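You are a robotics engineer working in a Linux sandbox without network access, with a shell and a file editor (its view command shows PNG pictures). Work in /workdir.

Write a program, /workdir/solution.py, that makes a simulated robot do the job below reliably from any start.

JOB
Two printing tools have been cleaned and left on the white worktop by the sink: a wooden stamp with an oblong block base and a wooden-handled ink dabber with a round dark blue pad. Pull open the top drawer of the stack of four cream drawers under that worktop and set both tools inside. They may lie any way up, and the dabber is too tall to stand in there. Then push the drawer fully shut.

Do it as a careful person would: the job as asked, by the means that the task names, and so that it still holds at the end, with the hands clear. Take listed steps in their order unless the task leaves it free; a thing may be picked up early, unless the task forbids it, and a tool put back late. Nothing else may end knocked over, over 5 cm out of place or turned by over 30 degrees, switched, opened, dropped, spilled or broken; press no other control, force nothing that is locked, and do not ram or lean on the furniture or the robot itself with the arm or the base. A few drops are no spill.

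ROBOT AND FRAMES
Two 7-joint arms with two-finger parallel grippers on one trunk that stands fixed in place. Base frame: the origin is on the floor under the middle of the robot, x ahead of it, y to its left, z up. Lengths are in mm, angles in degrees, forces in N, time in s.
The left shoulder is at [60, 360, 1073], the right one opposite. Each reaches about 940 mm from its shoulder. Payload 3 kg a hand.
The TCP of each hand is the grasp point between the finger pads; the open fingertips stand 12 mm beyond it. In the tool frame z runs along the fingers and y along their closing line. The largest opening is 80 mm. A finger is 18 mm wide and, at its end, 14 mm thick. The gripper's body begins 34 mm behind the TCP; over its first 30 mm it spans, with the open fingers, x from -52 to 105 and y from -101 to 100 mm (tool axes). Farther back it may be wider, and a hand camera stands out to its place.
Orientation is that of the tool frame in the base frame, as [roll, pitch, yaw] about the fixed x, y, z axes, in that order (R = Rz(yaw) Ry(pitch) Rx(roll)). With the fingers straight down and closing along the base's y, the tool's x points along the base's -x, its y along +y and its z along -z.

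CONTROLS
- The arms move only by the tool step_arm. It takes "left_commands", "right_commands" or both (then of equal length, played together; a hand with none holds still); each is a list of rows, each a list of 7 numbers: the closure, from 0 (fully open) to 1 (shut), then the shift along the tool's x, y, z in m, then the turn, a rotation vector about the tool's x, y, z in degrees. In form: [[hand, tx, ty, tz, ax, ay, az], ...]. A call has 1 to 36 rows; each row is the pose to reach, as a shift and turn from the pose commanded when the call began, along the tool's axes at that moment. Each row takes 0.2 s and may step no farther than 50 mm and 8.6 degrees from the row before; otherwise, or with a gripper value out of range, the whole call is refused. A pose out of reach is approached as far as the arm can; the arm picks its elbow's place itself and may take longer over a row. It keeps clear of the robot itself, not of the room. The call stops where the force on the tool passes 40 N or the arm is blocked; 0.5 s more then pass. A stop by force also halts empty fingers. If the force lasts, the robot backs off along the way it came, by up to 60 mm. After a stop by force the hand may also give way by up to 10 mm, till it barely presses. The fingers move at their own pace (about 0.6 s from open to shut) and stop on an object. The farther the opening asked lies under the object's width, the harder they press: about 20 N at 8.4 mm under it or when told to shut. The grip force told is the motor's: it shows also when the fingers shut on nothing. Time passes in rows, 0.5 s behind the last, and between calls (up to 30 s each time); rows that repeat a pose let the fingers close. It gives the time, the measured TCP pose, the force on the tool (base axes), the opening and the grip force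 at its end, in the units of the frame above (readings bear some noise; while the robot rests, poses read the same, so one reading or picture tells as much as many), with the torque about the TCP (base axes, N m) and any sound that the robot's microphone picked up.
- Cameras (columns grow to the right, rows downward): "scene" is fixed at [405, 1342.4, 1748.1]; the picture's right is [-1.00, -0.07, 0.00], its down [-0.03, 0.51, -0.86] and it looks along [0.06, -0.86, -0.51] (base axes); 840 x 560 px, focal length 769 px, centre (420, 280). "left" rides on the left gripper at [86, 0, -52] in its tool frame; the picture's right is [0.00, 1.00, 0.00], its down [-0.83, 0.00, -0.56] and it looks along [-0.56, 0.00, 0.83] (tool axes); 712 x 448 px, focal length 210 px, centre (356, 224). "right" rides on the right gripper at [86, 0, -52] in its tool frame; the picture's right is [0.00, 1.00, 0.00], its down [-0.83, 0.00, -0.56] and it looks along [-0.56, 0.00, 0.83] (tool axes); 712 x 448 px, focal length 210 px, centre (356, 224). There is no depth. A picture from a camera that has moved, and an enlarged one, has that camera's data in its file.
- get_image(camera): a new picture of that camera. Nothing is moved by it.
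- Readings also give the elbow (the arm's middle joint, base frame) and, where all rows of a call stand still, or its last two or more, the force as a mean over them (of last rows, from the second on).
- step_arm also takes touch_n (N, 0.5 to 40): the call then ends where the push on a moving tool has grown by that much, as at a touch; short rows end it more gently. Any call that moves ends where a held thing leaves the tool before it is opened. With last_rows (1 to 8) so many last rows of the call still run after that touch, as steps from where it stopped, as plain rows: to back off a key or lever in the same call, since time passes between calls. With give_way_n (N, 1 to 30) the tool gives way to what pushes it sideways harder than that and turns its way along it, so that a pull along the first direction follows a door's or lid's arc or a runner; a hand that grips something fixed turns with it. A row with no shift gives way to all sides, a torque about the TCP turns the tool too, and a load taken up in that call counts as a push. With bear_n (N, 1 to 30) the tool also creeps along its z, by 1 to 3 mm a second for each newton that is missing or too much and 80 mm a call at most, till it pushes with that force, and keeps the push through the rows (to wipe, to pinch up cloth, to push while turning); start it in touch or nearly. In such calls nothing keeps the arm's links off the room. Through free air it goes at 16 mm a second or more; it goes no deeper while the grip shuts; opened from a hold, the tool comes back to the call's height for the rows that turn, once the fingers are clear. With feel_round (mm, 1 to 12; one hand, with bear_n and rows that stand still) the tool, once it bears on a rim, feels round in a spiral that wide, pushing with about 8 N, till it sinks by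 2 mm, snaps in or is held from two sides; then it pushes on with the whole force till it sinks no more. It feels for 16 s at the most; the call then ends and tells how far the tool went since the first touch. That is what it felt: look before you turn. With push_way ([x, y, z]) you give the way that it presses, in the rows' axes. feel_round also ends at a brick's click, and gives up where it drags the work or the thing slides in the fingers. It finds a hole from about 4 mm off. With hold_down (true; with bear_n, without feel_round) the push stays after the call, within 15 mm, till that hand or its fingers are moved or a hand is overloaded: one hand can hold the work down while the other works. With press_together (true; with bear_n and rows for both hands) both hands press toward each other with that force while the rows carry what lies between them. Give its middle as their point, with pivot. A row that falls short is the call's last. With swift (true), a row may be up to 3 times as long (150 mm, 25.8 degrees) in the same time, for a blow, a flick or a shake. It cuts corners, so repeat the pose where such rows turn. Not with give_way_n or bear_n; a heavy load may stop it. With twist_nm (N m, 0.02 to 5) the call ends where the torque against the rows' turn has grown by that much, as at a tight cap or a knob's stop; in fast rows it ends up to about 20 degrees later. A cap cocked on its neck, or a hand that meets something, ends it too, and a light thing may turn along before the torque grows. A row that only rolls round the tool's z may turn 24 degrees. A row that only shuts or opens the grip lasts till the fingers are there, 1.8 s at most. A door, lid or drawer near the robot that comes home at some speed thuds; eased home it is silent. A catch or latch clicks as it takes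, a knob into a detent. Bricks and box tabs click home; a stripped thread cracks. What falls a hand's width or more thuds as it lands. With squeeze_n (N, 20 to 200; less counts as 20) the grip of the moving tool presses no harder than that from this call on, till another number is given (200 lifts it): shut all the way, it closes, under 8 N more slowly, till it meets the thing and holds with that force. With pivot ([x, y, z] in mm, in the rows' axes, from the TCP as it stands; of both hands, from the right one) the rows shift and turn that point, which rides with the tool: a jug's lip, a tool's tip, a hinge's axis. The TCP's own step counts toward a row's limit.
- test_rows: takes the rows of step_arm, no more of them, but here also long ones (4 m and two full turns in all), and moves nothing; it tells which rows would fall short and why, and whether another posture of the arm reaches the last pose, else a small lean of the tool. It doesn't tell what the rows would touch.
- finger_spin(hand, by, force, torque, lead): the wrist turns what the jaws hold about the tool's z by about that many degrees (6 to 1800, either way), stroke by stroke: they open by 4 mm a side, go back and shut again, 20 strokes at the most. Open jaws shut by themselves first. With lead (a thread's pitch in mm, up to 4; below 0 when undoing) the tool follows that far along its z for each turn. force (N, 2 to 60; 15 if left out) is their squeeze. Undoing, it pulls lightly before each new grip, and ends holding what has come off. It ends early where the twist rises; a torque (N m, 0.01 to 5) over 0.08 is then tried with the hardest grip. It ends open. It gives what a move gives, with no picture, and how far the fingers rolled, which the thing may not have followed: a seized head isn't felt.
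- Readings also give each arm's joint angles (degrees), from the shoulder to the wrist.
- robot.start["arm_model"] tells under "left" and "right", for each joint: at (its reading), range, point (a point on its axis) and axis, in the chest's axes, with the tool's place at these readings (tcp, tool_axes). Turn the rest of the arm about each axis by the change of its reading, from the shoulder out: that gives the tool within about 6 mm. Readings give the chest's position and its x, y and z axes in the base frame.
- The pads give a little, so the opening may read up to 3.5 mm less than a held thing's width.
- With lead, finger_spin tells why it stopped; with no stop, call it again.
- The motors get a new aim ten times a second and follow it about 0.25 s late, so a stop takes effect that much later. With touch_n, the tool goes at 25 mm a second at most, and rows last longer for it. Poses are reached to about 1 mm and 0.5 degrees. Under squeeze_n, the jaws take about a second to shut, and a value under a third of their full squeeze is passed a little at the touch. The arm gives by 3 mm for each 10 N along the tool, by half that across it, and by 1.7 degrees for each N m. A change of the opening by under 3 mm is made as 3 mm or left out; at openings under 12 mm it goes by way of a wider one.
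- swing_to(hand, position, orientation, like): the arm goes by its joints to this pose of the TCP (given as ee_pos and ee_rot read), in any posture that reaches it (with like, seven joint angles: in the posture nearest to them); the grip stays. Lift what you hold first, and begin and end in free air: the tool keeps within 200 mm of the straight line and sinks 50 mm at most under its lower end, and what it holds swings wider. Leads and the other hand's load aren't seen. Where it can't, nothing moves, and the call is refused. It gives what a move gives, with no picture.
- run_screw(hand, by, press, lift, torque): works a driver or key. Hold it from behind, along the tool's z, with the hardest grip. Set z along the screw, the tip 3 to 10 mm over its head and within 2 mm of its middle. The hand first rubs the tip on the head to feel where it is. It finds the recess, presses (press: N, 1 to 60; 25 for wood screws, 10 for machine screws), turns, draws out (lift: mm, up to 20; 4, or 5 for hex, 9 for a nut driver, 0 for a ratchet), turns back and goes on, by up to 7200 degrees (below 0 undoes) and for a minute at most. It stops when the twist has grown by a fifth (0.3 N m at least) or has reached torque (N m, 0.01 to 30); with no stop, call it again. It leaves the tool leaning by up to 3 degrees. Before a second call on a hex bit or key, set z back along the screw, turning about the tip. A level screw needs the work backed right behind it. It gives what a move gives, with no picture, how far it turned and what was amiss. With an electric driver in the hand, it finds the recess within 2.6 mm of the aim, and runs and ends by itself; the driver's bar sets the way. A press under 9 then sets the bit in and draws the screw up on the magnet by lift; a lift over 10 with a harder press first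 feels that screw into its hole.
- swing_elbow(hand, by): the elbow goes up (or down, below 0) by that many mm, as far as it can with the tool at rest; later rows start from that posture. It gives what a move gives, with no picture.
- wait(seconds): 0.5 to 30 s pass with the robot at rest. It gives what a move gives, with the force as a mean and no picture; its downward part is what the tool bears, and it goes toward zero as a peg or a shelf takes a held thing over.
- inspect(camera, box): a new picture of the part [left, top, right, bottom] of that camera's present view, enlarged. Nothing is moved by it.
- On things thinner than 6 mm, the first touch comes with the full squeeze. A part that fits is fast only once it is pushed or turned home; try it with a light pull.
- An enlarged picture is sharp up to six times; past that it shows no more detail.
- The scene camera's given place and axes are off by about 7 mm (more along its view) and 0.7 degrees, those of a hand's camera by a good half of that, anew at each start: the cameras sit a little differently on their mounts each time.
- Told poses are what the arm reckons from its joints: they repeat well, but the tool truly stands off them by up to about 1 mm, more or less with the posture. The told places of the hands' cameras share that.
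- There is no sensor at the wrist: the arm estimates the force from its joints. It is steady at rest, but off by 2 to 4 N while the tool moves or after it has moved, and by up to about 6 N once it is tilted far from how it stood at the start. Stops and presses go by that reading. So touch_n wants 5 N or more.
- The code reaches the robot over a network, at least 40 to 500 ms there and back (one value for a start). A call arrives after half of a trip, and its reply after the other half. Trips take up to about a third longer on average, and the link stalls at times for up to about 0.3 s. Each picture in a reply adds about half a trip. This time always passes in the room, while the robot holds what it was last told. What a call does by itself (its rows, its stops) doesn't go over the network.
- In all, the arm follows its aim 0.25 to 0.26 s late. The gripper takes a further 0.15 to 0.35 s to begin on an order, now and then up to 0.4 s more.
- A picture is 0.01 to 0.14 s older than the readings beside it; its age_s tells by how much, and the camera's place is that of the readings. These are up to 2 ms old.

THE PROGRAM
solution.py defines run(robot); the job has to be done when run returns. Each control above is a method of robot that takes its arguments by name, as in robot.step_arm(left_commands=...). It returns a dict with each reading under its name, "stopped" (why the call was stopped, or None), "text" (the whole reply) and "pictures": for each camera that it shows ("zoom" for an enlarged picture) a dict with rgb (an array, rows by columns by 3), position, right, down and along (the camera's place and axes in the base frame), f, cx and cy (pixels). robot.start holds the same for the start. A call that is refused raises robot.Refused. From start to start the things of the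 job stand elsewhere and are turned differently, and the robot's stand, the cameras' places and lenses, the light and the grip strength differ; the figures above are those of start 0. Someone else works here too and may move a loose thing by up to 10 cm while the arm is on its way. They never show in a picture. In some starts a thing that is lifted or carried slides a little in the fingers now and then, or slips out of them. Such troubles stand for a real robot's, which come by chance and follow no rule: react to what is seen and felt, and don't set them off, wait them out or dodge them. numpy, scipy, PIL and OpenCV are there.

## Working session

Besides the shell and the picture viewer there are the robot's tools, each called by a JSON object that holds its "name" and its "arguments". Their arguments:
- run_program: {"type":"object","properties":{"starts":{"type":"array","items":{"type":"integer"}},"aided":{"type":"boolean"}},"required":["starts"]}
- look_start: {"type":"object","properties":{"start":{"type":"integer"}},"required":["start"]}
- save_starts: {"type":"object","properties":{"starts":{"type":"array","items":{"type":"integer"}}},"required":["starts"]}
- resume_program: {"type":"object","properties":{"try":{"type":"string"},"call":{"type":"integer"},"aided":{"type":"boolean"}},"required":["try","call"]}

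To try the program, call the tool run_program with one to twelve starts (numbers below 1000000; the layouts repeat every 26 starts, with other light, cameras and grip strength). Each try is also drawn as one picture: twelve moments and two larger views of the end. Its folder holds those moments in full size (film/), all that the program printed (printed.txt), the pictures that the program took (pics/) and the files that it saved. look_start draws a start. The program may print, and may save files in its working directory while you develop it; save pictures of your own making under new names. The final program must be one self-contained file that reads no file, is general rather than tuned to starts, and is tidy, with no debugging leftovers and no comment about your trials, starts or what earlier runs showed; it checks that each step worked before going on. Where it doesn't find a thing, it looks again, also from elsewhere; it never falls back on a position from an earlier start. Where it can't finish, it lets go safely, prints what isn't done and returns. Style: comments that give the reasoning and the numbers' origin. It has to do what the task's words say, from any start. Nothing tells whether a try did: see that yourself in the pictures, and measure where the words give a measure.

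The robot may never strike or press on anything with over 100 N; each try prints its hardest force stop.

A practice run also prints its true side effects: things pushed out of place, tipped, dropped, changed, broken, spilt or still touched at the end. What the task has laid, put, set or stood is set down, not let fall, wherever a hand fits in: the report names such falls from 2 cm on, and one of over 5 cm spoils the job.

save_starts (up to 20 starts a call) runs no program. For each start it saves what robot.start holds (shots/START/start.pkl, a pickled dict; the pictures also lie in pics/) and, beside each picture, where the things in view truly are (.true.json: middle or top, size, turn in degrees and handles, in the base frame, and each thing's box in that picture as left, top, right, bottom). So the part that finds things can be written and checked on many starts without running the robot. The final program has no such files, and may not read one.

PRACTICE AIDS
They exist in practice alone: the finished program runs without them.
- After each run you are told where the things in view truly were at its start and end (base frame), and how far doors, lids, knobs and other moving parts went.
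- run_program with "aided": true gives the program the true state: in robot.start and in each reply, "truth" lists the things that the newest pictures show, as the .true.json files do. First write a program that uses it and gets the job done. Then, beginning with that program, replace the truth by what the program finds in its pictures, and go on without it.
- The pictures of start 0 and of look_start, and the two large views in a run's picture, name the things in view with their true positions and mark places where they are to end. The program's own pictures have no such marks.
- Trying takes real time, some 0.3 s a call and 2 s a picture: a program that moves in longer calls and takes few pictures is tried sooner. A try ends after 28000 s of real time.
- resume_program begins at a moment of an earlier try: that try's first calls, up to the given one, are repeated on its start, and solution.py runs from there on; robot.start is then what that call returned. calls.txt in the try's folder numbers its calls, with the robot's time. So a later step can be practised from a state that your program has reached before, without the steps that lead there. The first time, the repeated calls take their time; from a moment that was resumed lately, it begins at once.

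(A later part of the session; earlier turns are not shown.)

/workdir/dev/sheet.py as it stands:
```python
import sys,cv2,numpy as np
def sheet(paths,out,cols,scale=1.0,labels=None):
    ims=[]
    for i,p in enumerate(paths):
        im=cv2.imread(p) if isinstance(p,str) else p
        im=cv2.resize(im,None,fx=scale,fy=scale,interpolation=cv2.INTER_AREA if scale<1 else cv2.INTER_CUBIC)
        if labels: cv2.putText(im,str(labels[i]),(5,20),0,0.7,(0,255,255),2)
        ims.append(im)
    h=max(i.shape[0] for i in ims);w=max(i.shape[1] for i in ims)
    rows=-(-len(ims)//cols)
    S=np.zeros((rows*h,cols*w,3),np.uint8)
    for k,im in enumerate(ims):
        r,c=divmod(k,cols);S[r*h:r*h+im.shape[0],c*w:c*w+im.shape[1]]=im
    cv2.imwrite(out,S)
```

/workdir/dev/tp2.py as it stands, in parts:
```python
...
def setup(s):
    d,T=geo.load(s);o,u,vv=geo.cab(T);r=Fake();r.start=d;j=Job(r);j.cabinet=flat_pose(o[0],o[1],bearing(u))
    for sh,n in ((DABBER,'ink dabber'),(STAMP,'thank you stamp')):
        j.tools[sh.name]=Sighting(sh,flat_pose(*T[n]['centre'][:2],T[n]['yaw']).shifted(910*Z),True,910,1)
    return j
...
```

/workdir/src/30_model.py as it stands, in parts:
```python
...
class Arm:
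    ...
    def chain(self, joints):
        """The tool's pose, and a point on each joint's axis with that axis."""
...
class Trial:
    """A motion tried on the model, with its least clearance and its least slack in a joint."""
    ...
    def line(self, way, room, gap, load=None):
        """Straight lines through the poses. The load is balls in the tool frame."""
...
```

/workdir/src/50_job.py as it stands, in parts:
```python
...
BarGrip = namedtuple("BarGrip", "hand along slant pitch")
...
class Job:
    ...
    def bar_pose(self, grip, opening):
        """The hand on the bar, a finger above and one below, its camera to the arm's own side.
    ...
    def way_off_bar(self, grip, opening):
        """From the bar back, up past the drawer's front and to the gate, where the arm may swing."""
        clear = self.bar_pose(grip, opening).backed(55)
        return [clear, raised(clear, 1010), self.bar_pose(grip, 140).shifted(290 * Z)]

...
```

{"name": "run_program", "arguments": {"starts": [0,1,2,3,4,5], "aided": true}}

```text
start 0: the program ran to its end; ended at 126 s after 43 calls; force stops 0; side effects: none; picture: runs/010_start0/film.png
truly, at the start (base frame, mm): top sink unit drawer middle [788.0, 123.0, 788.0], slid to 0.0 (shut 0.0, open 455.0); thank you stamp middle [745.0, 106.0, 945.0], turned 147.0 degrees; ink dabber middle [872.0, -42.0, 957.0], turned 164.0 degrees
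truly, at the end (base frame, mm): top sink unit drawer middle [494.0, 123.0, 788.0], slid to 294.7 (shut 0.0, open 455.0); thank you stamp middle [486.0, 42.0, 802.0], turned 148.0 degrees; top sink unit drawer inside top [558.0, 123.0, 768.0], turned -90.0 degrees; ink dabber middle [872.0, -42.0, 957.0], turned 165.0 degrees; washing-up liquid middle [1050.0, -30.0, 1022.0], turned -90.0 degrees; plastic cup middle [1111.0, 200.0, 952.0], turned 90.0 degrees; second sink unit drawer middle [788.0, 123.0, 642.0], slid to 0.0 (shut 0.0, open 455.0)
truly, parts that move: top sink unit drawer slides from 0 (shut) to 455 (open) mm: 0 at the start, 0 to 294.7 on the way, 294.7 at the end; second sink unit drawer slides from 0 (shut) to 455 (open) mm: 0 at the start, 0 to 0 on the way, 0 at the end; third sink unit drawer slides from 0 (shut) to 455 (open) mm: 0 at the start, 0 to 0 on the way, 0 at the end
9.9 q[28, 42, 1, 74, -45, 30, 62] 
  #37 get_image left
> find6 ink dabber z910: c[ 327.3 -165.1  957.5] up True m 0.80 err [4.7 0.6 0.5] tilt 0
  #38 119.1 step_arm l c[ 328.3 -162.6  965.7] F[-0.4, 0.4, 1.1] gap 79.9 q[26, 67, 3, 40, -39, 35, 51] 
  #39 get_image left
> find7 ink dabber z910: c[ 341.1 -165.   957.5] up True m 0.68 err [17.5  0.6 -0.5] tilt 1
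  #40 121.4 step_arm l c[ 337.3 -161.6  965.9] F[0.5, 0.2, 1.8] gap 79.9 q[31, 76, -12, 26, -16, 39, 42]  left hand out of reach, approached as far as the arm can: row 3 (row 3: the arm is stretched; short by 5.0 mm and 0.0 degrees)
  #41 123.3 step_arm l c[ 335.9 -161.9 1015.2] F[0.2, 0.6, -2.0] gap 79.9 q[31, 74, -11, 22, -15, 44, 39] 
  #42 124.4 step_arm l c[ 334.7 -161.7 1026.9] F[1.1, -0.1, 0.4] gap 79.9 q[31, 73, -11, 24, -15, 45, 39]  left hand out of reach, approached as far as the arm can: row 1 (row 1: the arm is stretched; short by 23.0 mm and 0.0 degrees)
Trying again: the left hand stopped early: out of reach.
  #43 125.6 step_arm l c[ 333.8 -160.3 1047.2] F[1.5, 1.2, 0.2] gap 79.9 q[31, 71, -11, 23, -14, 46, 38]  left hand out of reach, approached as far as the arm can: row 1 (row 1: the arm is stretched; short by 11.0 mm and 0.0 degrees)
Traceback (most recent call last):
  File "solution.py", line 1076, in run
    try: _run(_SPY)
         ~~~~^^^^^^
  File "solution.py", line 1016, in run
    job.stow_tools()
    ~~~~~~~~~~~~~~^^
  File "solution.py", line 1009, in stow_tools
    unseen = unseen and self.search(unseen, views(), surface)
                        ~~~~~~~~~~~^^^^^^^^^^^^^^^^^^^^^^^^^^
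  File "solution.py", line 722, in search
    for view in views:
                ^^^^^
  File "solution.py", line 707, in worktop_views
    view = self.view_from([self.facing(x, y, 1170, tilt) for x, tilt in ((100, 5), (100, 20), (40, 15))])
  File "solution.py", line 700, in view_from
    self.take_turn(hand)
    ~~~~~~~~~~~~~~^^^^^^
  File "solution.py", line 689, in take_turn
    self.send_home(self.hands[hand is self.hands[0]])
    ~~~~~~~~~~~~~~^^^^^^^^^^^^^^^^^^^^^^^^^^^^^^^^^^^
  File "solution.py", line 682, in send_home
    hand.move([raised(hand.aim, CRUISE_Z)])
    ~~~~~~~~~^^^^^^^^^^^^^^^^^^^^^^^^^^^^^^
  File "solution.py", line 589, in move
    self.play(poses)
    ~~~~~~~~~^^^^^^^
  File "solution.py", line 581, in play
    raise Trouble(f"the {self.side} hand stopped early: {reply['stopped'] or 'out of reach'}")
<run_path>.Trouble: the left hand stopped early: out of reach

start 1: the program ran to its end; ended at 52 s after 14 calls; force stops 0; side effects: none; picture: runs/010_start1/film.png
truly, at the start (base frame, mm): top sink unit drawer middle [838.0, 73.0, 788.0], slid to 0.0 (shut 0.0, open 455.0); thank you stamp middle [844.0, 80.0, 945.0], turned 42.0 degrees; ink dabber middle [681.0, -89.0, 957.0], turned -79.0 degrees
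truly, at the end (base frame, mm): top sink unit drawer middle [838.0, 73.0, 788.0], slid to 0.0 (shut 0.0, open 455.0); thank you stamp middle [844.0, 80.0, 945.0], turned 42.0 degrees; ink dabber middle [681.0, -89.0, 957.0], turned -79.0 degrees
truly, parts that move: top sink unit drawer slides from 0 (shut) to 455 (open) mm: 0 at the start, 0 to 0 on the way, 0 at the end; second sink unit drawer slides from 0 (shut) to 455 (open) mm: 0 at the start, 0 to 0 on the way, 0 at the end; third sink unit drawer slides from 0 (shut) to 455 (open) mm: 0 at the start, 0 to 0 on the way, 0 at the end
arm l c[-272.4  330.5 1280.2] F[0.0, 0.8, -0.6] gap 80.1 q[0, -48, -4, 129, -3, 99, -3] 
  #2 9.5 step_arm r c[-272.  -470.  1279.6] F[-0.7, -0.6, -0.4] gap 80.1 q[9, -49, -9, 129, -7, 99, 2] 
  #3 13.0 step_arm l c[  39.6   29.8 1169.8] F[0.4, 0.3, 0.5] gap 80.1 q[6, 5, 20, 101, -9, 60, 30] 
  #4 get_image left
> cabinet (array([601. ,  70.4,   0. ]), np.float64(-0.1)) true bar at [  1.    2.6 805. ]
> find1 ink dabber z910: c[  80.7 -161.1  957.5] up True m 0.78 err [ 0.4 -1.9  0.5] tilt 0
> find2 stamp z910: c[245.9  10.1 945. ] up True m 0.78 err [ 2.9 -0.   0. ] tilt 0
> plan_pull 14.1s ('right', (0, 0, 30), array([ 42.3,  -2.8,  13.2, 129.5, -80.9,  45.8,  23.7]), 300)
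  #5 28.3 step_arm l c[  40.8   29.4 1169.6] F[-0.1, 0.2, 0.3] gap 80.1 q[6, 5, 20, 101, -9, 60, 30] 
  #6 30.8 swing_to l c[-272.1  328.4 1280.4] F[-0.4, -0.2, 1.4] gap 80.1 q[0, -48, -4, 129, -3, 99, -3] 
  #7 32.4 step_arm r c[-270.2 -471.  1279.7] F[-0.1, 0.3, -1.2] gap 40.0 q[9, -49, -9, 129, -7, 99, 2] 
  #8 33.8 step_arm r c[-270.2 -471.  1279.8] F[0.0, 0.3, -1.0] gap 40.0 q[9, -49, -9, 129, -7, 99, 2] 
  #9 41.6 step_arm r c[-104.8 -110.4  923.6] F[-2.2, -1.8, 0.3] gap 40.0 q[-2, 18, 52, 138, -106, 65, 66] 
  #10 44.6 step_arm r c[-54.2   0.2 813.8] F[-0.6, -3.1, 0.2] gap 40.0 q[20, 49, 34, 117, -135, 84, 58] 
  #11 47.6 step_arm r c[-140.2   -0.3 1094.8] F[-1.9, -2.6, 0.7] gap 40.0 q[4, -4, 50, 129, -79, 43, 23] 
  #12 50.1 swing_to r c[-270.3 -471.1 1279.8] F[-1.2, -1.0, -0.7] gap 40.0 q[8, -49, -9, 129, -7, 99, 1] 
  #13 51.7 step_arm r c[-270.1 -470.8 1279.9] F[-1.2, -1.1, -0.1] gap 80.1 q[8, -49, -9, 129, -7, 99, 1] 
Traceback (most recent call last):
  File "solution.py", line 1076, in run
    try: _run(_SPY)
         ~~~~^^^^^^
  File "solution.py", line 1015, in run
    job.open_drawer()
    ~~~~~~~~~~~~~~~^^
  File "solution.py", line 835, in open_drawer
    self.take_bar()
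    ~~~~~~~~~~~~~^^
  File "solution.py", line 797, in take_bar
    hand.swing(self.gate)
    ~~~~~~~~~~^^^^^^^^^^^
  File "solution.py", line 608, in swing
    reply = self.robot.swing_to(hand=self.side, position=pose.p.tolist(), orientation=orientation.tolist(), like=joints.tolist())
  File "solution.py", line 1030, in g
    rep = f(**kw); s.n += 1; s.note(rep)
Refused: it found no way there; nothing moved

start 2: the program ran to its end; ended at 180 s after 66 calls; force stops 0; side effects: none; picture: runs/010_start2/film.png
truly, at the start (base frame, mm): top sink unit drawer middle [788.0, -77.0, 788.0], slid to 0.0 (shut 0.0, open 455.0); thank you stamp middle [684.0, -84.0, 945.0], turned 62.0 degrees; ink dabber middle [773.0, -297.0, 957.0], turned 156.0 degrees
truly, at the end (base frame, mm): top sink unit drawer middle [788.0, -77.0, 788.0], slid to -0.0 (shut 0.0, open 455.0); thank you stamp middle [782.0, -161.0, 802.0], turned 62.0 degrees; ink dabber middle [705.0, 9.0, 786.0], turned 73.0 degrees
truly, parts that move: top sink unit drawer slides from 0 (shut) to 455 (open) mm: 0 at the start, 0 to 296 on the way, -0 at the end; second sink unit drawer slides from 0 (shut) to 455 (open) mm: 0 at the start, 0 to 0 on the way, 0 at the end; third sink unit drawer slides from 0 (shut) to 455 (open) mm: 0 at the start, 0 to 0 on the way, 0 at the end
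_arm r c[-142.8   85.8  796.4] F[1.2, 1.3, -1.4] gap 50.1 q[7, 35, 34, 120, -4, 49, 43] 
  #47 130.5 step_arm r c[-143.1   85.8  846.2] F[0.7, 1.2, -3.1] gap 50.1 q[5, 28, 37, 121, 0, 54, 42] 
  #48 132.8 step_arm r c[-144.3   85.8 1119.9] F[1.5, 0.6, -2.7] gap 50.1 q[0, 3, 42, 106, 13, 90, 39] 
  #49 134.4 step_arm r c[-144.3   85.8 1119.8] F[1.5, 0.6, -2.7] gap 80.1 q[0, 3, 42, 106, 13, 90, 39] 
  #50 136.0 step_arm r c[-112.6   -0.4 1119.9] F[-0.4, 2.0, 0.0] gap 80.1 q[-5, -19, 38, 127, 12, 68, 26] 
  #51 get_image right
> find8 ink dabber z768: c[-141.5   86.4  786.5] up False m 0.69 err [0.6 0.7 0.5] tilt 98
  #52 137.2 step_arm r c[-112.5   -0.2 1119.8] F[-0.4, 2.0, 0.0] gap 80.1 q[-5, -19, 38, 127, 12, 68, 26] 
  #53 139.2 swing_to r c[-221.1 -323.5 1279.6] F[0.3, 3.3, -0.5] gap 80.1 q[0, -48, -4, 129, -3, 99, -4] 
  #54 140.7 step_arm l c[-223.4  476.7 1279.8] F[0.3, -0.2, -0.3] gap 39.6 q[10, -49, -10, 129, -7, 99, 2] 
  #55 143.2 swing_to l c[-139.8   -0.4 1094.7] F[-1.0, 0.5, -0.5] gap 39.6 q[6, -10, 50, 132, -60, 40, 12] 
  #56 147.0 step_arm l c[-339.     0.7  843.4] F[-1.9, -2.1, -1.9] gap 39.6 q[24, 27, 58, 140, -88, 67, 59] 
  #57 150.3 step_arm l c[-299.     0.5  805.8] F[-0.4, -0.3, -0.8] gap 39.6 q[25, 33, 51, 137, -96, 66, 60] {'touch_n': 10}
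  #58 152.1 step_arm l c[-298.1    0.5  806.7] F[1.4, 1.7, 1.7] gap 11.7 q[25, 33, 51, 138, -97, 66, 61] 
  #59 159.8 step_arm l c[-160.9    1.1  806.5] F[-5.6, 4.9, 3.3] gap 11.7 q[18, 35, 43, 130, -107, 60, 53] {'touch_n': 15}
  #60 167.6 step_arm l c[-20.    1.4 805.1] F[-4.5, 5.0, 0.1] gap 11.7 q[25, 46, 29, 117, -130, 77, 60] {'touch_n': 15} ARMCLEAR -9
  #61 169.7 step_arm l c[ -0.5   1.5 804.8] F[-4.7, 1.7, -2.2] gap 11.7 q[26, 48, 27, 114, -132, 79, 61] {'touch_n': 15} heard: click stopped in row 6 (left hand): the force on the tool changed by as much as was asked; the commanded pose now lies on the row's line, as far along as the tool got ARMCLEAR -3
  #62 171.6 step_arm l c[ -0.5   1.5 804.8] F[-3.3, -0.9, -2.3] gap 39.6 q[26, 48, 27, 114, -132, 79, 61]  ARMCLEAR 15
  #63 173.2 step_arm l c[-53.9  -1.4 815. ] F[0.1, 0.2, -1.9] gap 39.6 q[29, 44, 29, 121, -128, 84, 63] 
  #64 176.2 step_arm l c[-139.8   -1.  1096.1] F[-0.8, -0.4, -2.7] gap 39.6 q[20, -8, 38, 132, -63, 41, 13] 
  #65 178.3 swing_to l c[-223.4  477.1 1279.9] F[0.6, -1.0, 0.5] gap 39.6 q[11, -50, -11, 129, -8, 99, 3] 
  #66 179.9 step_arm l c[-223.2  477.1 1279.8] F[-0.4, -0.7, -0.5] gap 79.8 q[11, -49, -11, 129, -8, 99, 3]

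start 3: the program ran to its end; ended at 182 s after 65 calls; force stops 0; side effects: none; picture: runs/010_start3/film.png
truly, at the start (base frame, mm): top sink unit drawer middle [788.0, -77.0, 788.0], slid to 0.0 (shut 0.0, open 455.0); thank you stamp middle [704.0, -17.0, 945.0], turned -53.0 degrees; ink dabber middle [597.0, -164.0, 957.0], turned 40.0 degrees
truly, at the end (base frame, mm): top sink unit drawer middle [788.0, -77.0, 788.0], slid to 0.0 (shut 0.0, open 455.0); thank you stamp middle [783.0, 5.0, 802.0], turned -54.0 degrees; ink dabber middle [706.0, -166.0, 786.0], turned 98.0 degrees
truly, parts that move: top sink unit drawer slides from 0 (shut) to 455 (open) mm: 0 at the start, 0 to 294.7 on the way, 0 at the end; second sink unit drawer slides from 0 (shut) to 455 (open) mm: 0 at the start, 0 to 0 on the way, 0 at the end; third sink unit drawer slides from 0 (shut) to 455 (open) mm: 0 at the start, 0 to 0 on the way, 0 at the end
5.2  -85.1  788.3] F[0.4, -1.1, 0.5] gap 50.4 q[-10, 25, 33, 138, -5, 44, 28] 
  #46 130.8 step_arm r c[-136.9  -85.4  836.3] F[0.3, -0.8, -0.8] gap 50.4 q[-13, 16, 37, 139, 0, 50, 24] 
  #47 133.4 step_arm r c[-138.3  -85.2 1119.8] F[-1.1, -0.8, -0.9] gap 50.4 q[-16, -15, 36, 122, 16, 94, 15] 
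  #48 135.1 step_arm r c[-138.1  -85.1 1119.6] F[-1.1, -0.6, -1.0] gap 80.1 q[-16, -15, 36, 122, 16, 94, 15] 
  #49 136.8 step_arm r c[-109.3    0.3 1119.8] F[-0.4, -2.2, 0.5] gap 80.1 q[-13, -20, 44, 126, 15, 69, 23] 
  #50 get_image right
> find8 ink dabber z768: c[-138.3  -87.9  786.5] up False m 0.72 err [ 3.1 -2.2  0.5] tilt 98
  #51 138.3 step_arm r c[-109.1    0.2 1119.9] F[-0.4, -2.0, 0.5] gap 80.1 q[-13, -20, 44, 126, 15, 69, 23] 
  #52 140.5 swing_to r c[-222.6 -320.7 1279.7] F[-0.6, -0.7, -0.9] gap 80.1 q[-4, -48, -2, 129, -1, 98, -6] 
  #53 142.1 step_arm l c[-223.   480.2 1279.6] F[0.2, -0.1, -0.3] gap 39.8 q[10, -49, -9, 129, -7, 99, 2] 
  #54 144.7 swing_to l c[-140.1   -0.  1094.7] F[0.3, -1.5, 1.6] gap 39.8 q[5, -10, 52, 132, -60, 41, 12] 
  #55 148.6 step_arm l c[-335.3   -0.3  842.7] F[0.3, -0.4, 1.1] gap 39.8 q[24, 28, 58, 139, -89, 67, 59] 
  #56 152.1 step_arm l c[-295.7   -0.7  805. ] F[-0.2, -1.0, 1.7] gap 39.8 q[25, 34, 50, 137, -97, 67, 61] {'touch_n': 10}
  #57 153.8 step_arm l c[-295.8   -0.5  805. ] F[-0.3, -0.9, 2.1] gap 11.9 q[25, 34, 50, 137, -97, 67, 60] 
  #58 161.6 step_arm l c[-158.1   -0.6  805.1] F[-4.8, -0.9, 0.9] gap 11.9 q[18, 37, 43, 129, -108, 61, 53] {'touch_n': 15}
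  #59 169.5 step_arm l c[-18.2  -0.7 804.5] F[-2.9, -0.4, 0.9] gap 11.7 q[26, 46, 29, 116, -129, 77, 60] {'touch_n': 15} ARMCLEAR -11
  #60 171.6 step_arm l c[ -0.2  -0.9 804.4] F[-0.8, -0.5, 1.3] gap 11.7 q[26, 48, 27, 114, -133, 80, 60] {'touch_n': 15} heard: click stopped in row 6 (left hand): the force on the tool changed by as much as was asked; the commanded pose now lies on the row's line, as far along as the tool got ARMCLEAR -6
  #61 173.3 step_arm l c[ -0.1  -0.8 805.4] F[0.6, -0.7, 0.5] gap 39.6 q[26, 48, 27, 114, -132, 80, 60] 
  #62 175.0 step_arm l c[-53.7  -0.5 815.5] F[0.8, -1.7, 0.2] gap 39.6 q[28, 45, 30, 120, -128, 84, 62] 
  #63 178.0 step_arm l c[-138.5   -0.9 1096.7] F[0.0, -0.9, 0.7] gap 39.6 q[17, -8, 41, 131, -63, 42, 13] 
  #64 180.4 swing_to l c[-223.2  480.1 1279.5] F[-0.7, 0.3, -0.2] gap 39.6 q[11, -49, -10, 129, -8, 99, 2] 
  #65 182.1 step_arm l c[-223.5  480.1 1279.5] F[0.3, -0.3, -0.7] gap 79.6 q[11, -49, -10, 129, -8, 100, 2]

start 4: the program ran to its end; ended at 203 s after 74 calls; force stops 0; side effects: none; picture: runs/010_start4/film.png
truly, at the start (base frame, mm): top sink unit drawer middle [738.0, 73.0, 788.0], slid to 0.0 (shut 0.0, open 455.0); thank you stamp middle [531.0, 129.0, 945.0], turned 54.0 degrees; ink dabber middle [528.0, -138.0, 957.0], turned -156.0 degrees; washing-up liquid middle [1000.0, -80.0, 1022.0], turned -90.0 degrees; plastic cup middle [870.0, 150.0, 952.0], turned 90.0 degrees
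truly, at the end (base frame, mm): top sink unit drawer middle [738.0, 73.0, 788.0], slid to -0.0 (shut 0.0, open 455.0); thank you stamp middle [732.0, -10.0, 802.0], turned 54.0 degrees; ink dabber middle [658.0, 151.0, 786.0], turned -73.0 degrees
truly, parts that move: top sink unit drawer slides from 0 (shut) to 455 (open) mm: 0 at the start, 0 to 296.5 on the way, -0 at the end; second sink unit drawer slides from 0 (shut) to 455 (open) mm: 0 at the start, 0 to 0 on the way, 0 at the end; third sink unit drawer slides from 0 (shut) to 455 (open) mm: 0 at the start, 0 to 0 on the way, 0 at the end
 69, 22] 
  #55 147.7 step_arm r c[-135.6   84.5  837. ] F[1.0, -0.8, -1.6] gap 50.0 q[-90, -44, 138, 100, 50, 72, 24] 
  #56 150.4 step_arm r c[-136.    84.9 1120.5] F[-1.5, -0.1, -2.5] gap 50.0 q[-86, -24, 129, 86, 35, 97, 40] 
  #57 152.1 step_arm r c[-136.1   85.  1120.3] F[-1.5, -0.2, -2.6] gap 79.9 q[-86, -24, 129, 86, 35, 97, 40] 
  #58 153.8 step_arm r c[-107.4   -0.3 1120.7] F[1.0, 0.9, 0.9] gap 79.9 q[-64, 4, 118, 113, -4, 68, 56] 
  #59 get_image right
> find10 ink dabber z768: c[-137.8   78.1  786.5] up False m 0.76 err [1.2 1.6 0.5] tilt 98
  #60 155.4 step_arm r c[-107.7   -0.  1120.7] F[0.9, 0.9, 0.8] gap 79.9 q[-64, 4, 118, 113, -4, 68, 55] 
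  #61 159.8 swing_to r c[-169.4 -415.8 1279.4] F[0.6, 1.8, -0.5] gap 79.9 q[10, -48, -3, 129, -2, 99, 8] 
  #62 161.5 step_arm r c[-169.7 -415.5 1279.6] F[0.4, 1.2, -0.1] gap 40.0 q[10, -48, -3, 129, -2, 99, 8] 
  #63 163.9 swing_to r c[-139.6   -0.3 1094.9] F[2.1, 0.1, 2.9] gap 40.0 q[12, -17, 49, 137, -53, 41, 12] 
  #64 167.9 step_arm r c[-338.6    0.2  843. ] F[0.4, 0.4, 2.3] gap 40.0 q[-27, -29, 117, 145, -42, 30, 42]  ARMCLEAR 15
  #65 171.4 step_arm r c[-299.5    0.3  805.1] F[0.2, 0.7, 3.2] gap 40.0 q[-35, -39, 121, 143, -42, 20, 42] {'touch_n': 10} ARMCLEAR -12
  #66 173.4 step_arm r c[-297.8   -0.1  806.5] F[3.2, 0.6, 8.4] gap 11.9 q[-35, -38, 121, 143, -42, 20, 42]  ARMCLEAR -11
  #67 181.3 step_arm r c[-159.8    0.4  806.1] F[-3.7, 1.3, 3.6] gap 11.9 q[-50, -51, 117, 137, -47, 5, 39] {'touch_n': 15} ARMCLEAR -4
  #68 189.3 step_arm r c[-19.7   0.7 804.7] F[-2.8, 0.1, 1.4] gap 11.9 q[-53, -90, 109, 124, -45, 1, 56] {'touch_n': 15} ARMCLEAR -18
  #69 191.4 step_arm r c[ -0.2   0.8 804.6] F[-0.6, 3.3, 1.4] gap 11.5 q[-54, -94, 108, 121, -46, 2, 60] {'touch_n': 15} heard: click stopped in row 6 (right hand): the force on the tool changed by as much as was asked; the commanded pose now lies on the row's line, as far along as the tool got ARMCLEAR -21
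  #70 193.1 step_arm r c[ -0.    0.6 804.7] F[0.0, 2.4, 1.4] gap 39.6 q[-54, -94, 108, 121, -46, 2, 60]  ARMCLEAR -12
  #71 194.8 step_arm r c[-54.2  -0.1 815.7] F[2.7, 0.3, 1.7] gap 39.6 q[-46, -88, 110, 127, -46, 7, 58]  ARMCLEAR -29
  #72 197.9 step_arm r c[-138.2   -0.3 1095.6] F[2.2, 0.8, 0.9] gap 39.6 q[-4, -28, 64, 139, -37, 33, 1] 
  #73 200.8 swing_to r c[-169.5 -415.1 1279.6] F[0.5, -0.9, -0.8] gap 39.6 q[12, -49, -4, 129, -3, 99, 8] 
  #74 202.7 step_arm r c[-169.5 -415.1 1279.6] F[0.5, -1.1, -0.8] gap 79.6 q[12, -48, -4, 129, -3, 99, 8]

start 5: the program ran to its end; ended at 176 s after 65 calls; force stops 1, the hardest at 40 N; side effects: none; picture: runs/010_start5/film.png
truly, at the start (base frame, mm): top sink unit drawer middle [738.0, -77.0, 788.0], slid to 0.0 (shut 0.0, open 455.0); thank you stamp middle [529.0, 116.0, 945.0], turned 27.0 degrees; ink dabber middle [672.0, -129.0, 957.0], turned 97.0 degrees
truly, at the end (base frame, mm): top sink unit drawer middle [441.0, -77.0, 788.0], slid to 297.1 (shut 0.0, open 455.0); thank you stamp middle [437.0, -164.0, 802.0], turned 27.0 degrees; top sink unit drawer inside top [506.0, -77.0, 768.0], turned -90.0 degrees; ink dabber middle [360.0, -1.0, 786.0], turned 88.0 degrees
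truly, parts that move: top sink unit drawer slides from 0 (shut) to 455 (open) mm: 0 at the start, 0 to 297.1 on the way, 297.1 at the end; second sink unit drawer slides from 0 (shut) to 455 (open) mm: 0 at the start, 0 to 0 on the way, 0 at the end; third sink unit drawer slides from 0 (shut) to 455 (open) mm: 0 at the start, 0 to 0 on the way, 0 at the end
#53 get_image right
> find8 ink dabber z768: c[-139.2   77.4  786.5] up False m 0.72 err [ 1.5 -0.5  0.5] tilt 98
  #54 148.9 step_arm r c[-110.7   -0.4 1119.6] F[-0.7, 0.6, 0.5] gap 79.9 q[18, -23, 19, 134, 8, 68, 33] 
  #55 150.8 swing_to r c[-172.2 -321.4 1279.9] F[1.4, 0.6, 0.6] gap 79.9 q[0, -49, -4, 129, -3, 99, -3] 
  #56 152.6 step_arm l c[-170.3  479.3 1279.4] F[-0.9, -1.4, -0.5] gap 40.0 q[5, -49, -7, 129, -5, 99, 0] 
  #57 155.1 swing_to l c[-140.2    0.4 1094.5] F[-1.8, -4.1, 1.7] gap 40.0 q[12, -16, 50, 136, -54, 42, 12] 
  #58 159.2 step_arm l c[-340.7   -0.9  844.9] F[-1.4, -3.3, 1.3] gap 40.0 q[-24, -32, 115, 145, -37, 28, 38]  ARMCLEAR 8
  #59 162.7 step_arm l c[-301.1   -1.2  805.6] F[-1.1, -2.0, 1.0] gap 40.0 q[-33, -41, 120, 143, -36, 19, 39] {'touch_n': 10} ARMCLEAR -21
  #60 164.1 step_arm l c[-299.5   -1.3  807.7] F[-1.3, -1.7, 0.6] gap 11.8 q[-33, -40, 120, 143, -36, 19, 38]  stopped in row 1 (left hand): the force on the tool passed its limit at 40 N (the readings are from after the stop); the commanded pose is now the measured one ARMCLEAR -20
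  #61 165.8 step_arm l c[-299.5   -1.3  807.7] F[-1.3, -1.8, 0.0] gap 39.8 q[-33, -40, 120, 143, -36, 19, 38]  ARMCLEAR -20
  #62 167.5 step_arm l c[-338.9   -0.2  842.9] F[-0.6, -2.1, 1.4] gap 39.8 q[-24, -33, 115, 145, -36, 28, 38]  ARMCLEAR 6
  #63 171.1 step_arm l c[-139.3    1.3 1094.8] F[-2.5, -2.9, 1.5] gap 39.8 q[8, -18, 53, 137, -51, 40, 11] 
  #64 173.7 swing_to l c[-171.   479.6 1279.3] F[-1.8, -1.3, -1.5] gap 39.8 q[5, -49, -7, 129, -5, 99, 0] 
  #65 175.7 step_arm l c[-170.8  479.6 1279.3] F[-1.6, -1.3, -1.5] gap 79.8 q[5, -49, -7, 129, -5, 99, 0] 
Traceback (most recent call last):
  File "solution.py", line 1076, in run
    try: _run(_SPY)
         ~~~~^^^^^^
  File "solution.py", line 1017, in run
    job.shut_drawer()
    ~~~~~~~~~~~~~~~^^
  File "solution.py", line 851, in shut_drawer
    self.take_bar()
    ~~~~~~~~~~~~~^^
  File "solution.py", line 804, in take_bar
    hand.set_gap(0)
    ~~~~~~~~~~~~^^^
  File "solution.py", line 598, in set_gap
    self.play([self.aim] * 3, squeeze_n=40)
    ~~~~~~~~~^^^^^^^^^^^^^^^^^^^^^^^^^^^^^^
  File "solution.py", line 581, in play
    raise Trouble(f"the {self.side} hand stopped early: {reply['stopped'] or 'out of reach'}")
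<run_path>.Trouble: the left hand stopped early: stopped in row 1 (left hand): the force on the tool passed its limit at 40 N (the readings are from after the stop); the commanded pose is now the measured one
```

```bash
cd /workdir; cat > dev/tp4.py <<'E'
import sys; sys.path.insert(0,'dev')
from tp2 import *
class Free:
    def clearance(s,b): return 99
j=setup(4);h=j.hands[1];g=BarGrip(h,0,0,44)
t=Trial(h.arm,np.array([12,-17,49,137,-53,41,12.]))
for p in j.way_off_bar(g,298)[::-1]+[j.bar_pose(g,o) for o in (298,160,20,0)]:
    t.line([p],Free(),40);print(t.joints,t.arm.chain(t.joints)[1][3])
print('real: -27 -29 117 145 -42 30 42 | -35 -39 121 143 -42 20 42 | -50 -51 117 137 -47 5 39 | -53 -90 109 124 -45 1 56')
j=setup(0);h=j.hands[1];g=BarGrip(h,0,0,44)
t=Trial(h.arm,np.array([25, 55, 34, 107, -134, 84, 54.]))
for p in [j.bar_pose(g,o) for o in (135,297)]+j.way_off_bar(g,297):
    t.line([p],Free(),40);print(t.joints,t.arm.chain(t.joints)[1][3])
print('real: 16 47 49 120 -112 71 48 | 22 45 58 129 -100 78 56 | 22 41 63 131 -93 79 56 | -20 30 95 122 -88 76 21')
E
python dev/tp4.py; grep -n "find\|plan" runs/010_start0/printed.txt | cut -c1-170; grep -h "find[0-9]" runs/010_start[2345]/printed.txt | cut -c1-130
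python - <<'E'
import sys; sys.path.insert(0,'/workdir/dev')
import sheet,glob
f=sorted(x for x in glob.glob('/workdir/runs/010_start0/pics/*.png') if '000_' not in x)[-2:]+sorted(x for x in glob.glob('/workdir/runs/010_start2/pics/*.png') if '000_' not in x)[-2:]
sheet.sheet(f,'/workdir/dev/a.png',2,labels=[x[-13:-4] for x in f])
E
```

```text
[ 13. -18.  49. 138. -54.  41.  12.] [   2. -309. 1390.]
[ 28. -22.  61. 146. -37.  49.  23.] [ -45. -334. 1381.]
[-27. -30. 117. 146. -43.  30.  43.] [ -75. -209. 1329.]
[-36. -39. 122. 144. -43.  20.  43.] [ -85. -167. 1292.]
[-52. -50. 118. 138. -49.   6.  40.] [ -48. -104. 1245.]
[-53. -91. 109. 124. -46.   1.  57.] [ -67.  -61. 1042.]
[-54. -96. 108. 122. -45.   2.  59.] [ -58.  -61. 1017.]
real: -27 -29 117 145 -42 30 42 | -35 -39 121 143 -42 20 42 | -50 -51 117 137 -47 5 39 | -53 -90 109 124 -45 1 56
[  17.   47.   49.  121. -113.   71.   49.] [ 299. -224. 1249.]
[  22.   46.   58.  130. -100.   77.   57.] [ 271. -197. 1262.]
[ 22.  42.  64. 132. -94.  80.  57.] [ 251. -202. 1285.]
[ -4.  26.  96. 133. -75.  79.  40.] [ 196. -288. 1361.]
[-21.  29.  95. 123. -88.  75.  21.] [ 228. -336. 1352.]
real: 16 47 49 120 -112 71 48 | 22 45 58 129 -100 78 56 | 22 41 63 131 -93 79 56 | -20 30 95 122 -88 76 21
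7:> find1 ink dabber z910: c[ 324.4 -164.7  957.5] up True m 0.64 err [1.8 0.9 0.5] tilt 0
8:> find2 stamp z910: c[197.9 -16.7 945. ] up True m 0.77 err [2.7 1.3 0. ] tilt 0
9:> plan_pull 11.3s ('right', (0, 0, 44), array([ -0.7,   0.8,  64.3, 123.7, -66.8,  51. ,  16.4]), 300)
26:> plan_grasp 2.1s (np.float64(15.1), 'left', '[ 324.4 -164.7  968. ] head 0 tilt 45')
27:> plan_grasp 2.0s (np.float64(17.6), 'left', '[197.9 -16.7 964. ] head 0 tilt 15')
30:> find3 stamp z910: c[197.9 -17.8 945. ] up True m 0.83 err [2.7 0.2 0. ] tilt 0
33:> find4 stamp z910: c[198.6 -17.8 945. ] up True m 0.85 err [3.5 0.2 0. ] tilt 0
36:> plan_setting 0.9s ('[198.6 -17.8 997.6] head 0 tilt 15', '[-60.  -85.  838.6] head 0 tilt 15', '[-60.  -85.  818.6] head 0 tilt 15')
46:> find5 stamp z768: c[-62.5 -81.4 803. ] up True m 0.75 err [1.1 1.2 1. ] tilt 0
47:> plan_grasp 1.5s (np.float64(15.8), 'left', '[ 324.4 -164.7  968. ] head 0 tilt 45')
50:> find6 ink dabber z910: c[ 327.3 -165.1  957.5] up True m 0.80 err [4.7 0.6 0.5] tilt 0
53:> find7 ink dabber z910: c[ 341.1 -165.   957.5] up True m 0.68 err [17.5  0.6 -0.5] tilt 1
> find1 ink dabber z910: c[ 220.7 -220.1  957.5] up True m 0.71 err [-1.6 -1.4  0.5] tilt 0
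> find2 stamp z910: c[135.1  -6.4 945. ] up True m 0.78 err [ 2.7 -0.3  0. ] tilt 0
> find3 stamp z910: c[135.1  -5.7 945. ] up True m 0.82 err [2.7 0.5 0. ] tilt 0
> find4 stamp z910: c[137.3  -6.  945. ] up True m 0.82 err [4.9 0.1 0. ] tilt 0
> find5 stamp z768: c[-64.6 -83.9 803. ] up True m 0.77 err [0.7 0.1 1. ] tilt 0
> find6 ink dabber z910: c[ 226.7 -218.2  957.5] up True m 0.84 err [4.4 0.5 0.5] tilt 0
> find7 ink dabber z910: c[ 229.4 -219.   957.5] up True m 0.82 err [ 7.1 -0.3  0.5] tilt 0
> find8 ink dabber z768: c[-141.5   86.4  786.5] up False m 0.69 err [0.6 0.7 0.5] tilt 98
> find1 ink dabber z910: c[ 46.4 -85.3 957.5] up True m 0.80 err [ 1.8 -1.7  0.5] tilt 0
> find2 stamp z910: c[156.8  64.1 945. ] up True m 0.78 err [5.4 0.6 0. ] tilt 0
> find3 stamp z910: c[154.2  63.3 945. ] up True m 0.82 err [ 2.7 -0.2  0. ] tilt 0
> find4 stamp z910: c[155.7  63.3 945. ] up True m 0.86 err [ 4.2 -0.2  0. ] tilt 0
> find5 stamp z768: c[-60.7  84.7 803. ] up True m 0.78 err [ 3.9 -0.6  1. ] tilt 0
> find6 ink dabber z910: c[ 49.6 -84.5 957.5] up True m 0.83 err [ 5.  -0.9  0.5] tilt 0
> find7 ink dabber z910: c[ 51.8 -83.7 957.5] up True m 0.84 err [ 7.2 -0.1 -0.5] tilt 0
> find8 ink dabber z768: c[-138.3  -87.9  786.5] up False m 0.72 err [ 3.1 -2.2  0.5] tilt 98
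> find1 ink dabber z910: c[  27.4 -212.4  957.5] up True m 0.81 err [-0.3 -0.4  0.5] tilt 0
> find2 stamp z910: c[ 31.3  56.1 945. ] up True m 0.81 err [1.2 1.2 0. ] tilt 0
> find3 stamp z910: c[ 32.8  55.  945. ] up True m 0.82 err [2.7 0.1 0. ] tilt 0
> find4 stamp z910: c[ 34.3  55.4 945. ] up True m 0.83 err [4.2 0.4 0. ] tilt 0
> find5 stamp z768: c[-64.4 -83.9 803. ] up True m 0.77 err [0.2 0.4 1. ] tilt 0
> find6 ink dabber z910: c[ 122.4 -230.6  957.5] up True m 0.81 err [ 9.6 -3.8  0.5] tilt 0
> find7 ink dabber z910: c[ 112.2 -226.8  957.5] up True m 0.79 err [-0.6  0.   0.5] tilt 0
> find8 ink dabber z910: c[ 117.3 -226.5  957.5] up True m 0.84 err [4.5 0.4 0.5] tilt 0
> find9 ink dabber z910: c[ 118.1 -226.3  957.5] up True m 0.92 err [5.4 0.6 0.5] tilt 0
> find10 ink dabber z768: c[-137.8   78.1  786.5] up False m 0.76 err [1.2 1.6 0.5] tilt 98
> find1 ink dabber z910: c[172.8 -50.8 957.5] up True m 0.72 err [ 1.7 -0.2  0.5] tilt 0
> find2 stamp z910: c[ 29.2 198.2 945. ] up True m 0.78 err [0.7 3.6 0. ] tilt 0
> find3 stamp z910: c[ 29.2 195.1 945. ] up True m 0.77 err [0.7 0.5 0. ] tilt 0
> find4 stamp z910: c[ 31.9 194.4 945. ] up True m 0.76 err [ 3.4 -0.2  0. ] tilt 0
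> find5 stamp z768: c[-66.3 -85.2 803. ] up True m 0.79 err [-2.3 -0.   1. ] tilt 0
> find6 ink dabber z910: c[174.7 -49.3 957.5] up True m 0.81 err [3.6 1.3 0.5] tilt 0
> find7 ink dabber z910: c[177.  -49.7 957.5] up True m 0.89 err [6.  1.  0.5] tilt 0
> find8 ink dabber z768: c[-139.2   77.4  786.5] up False m 0.72 err [ 1.5 -0.5  0.5] tilt 98
```

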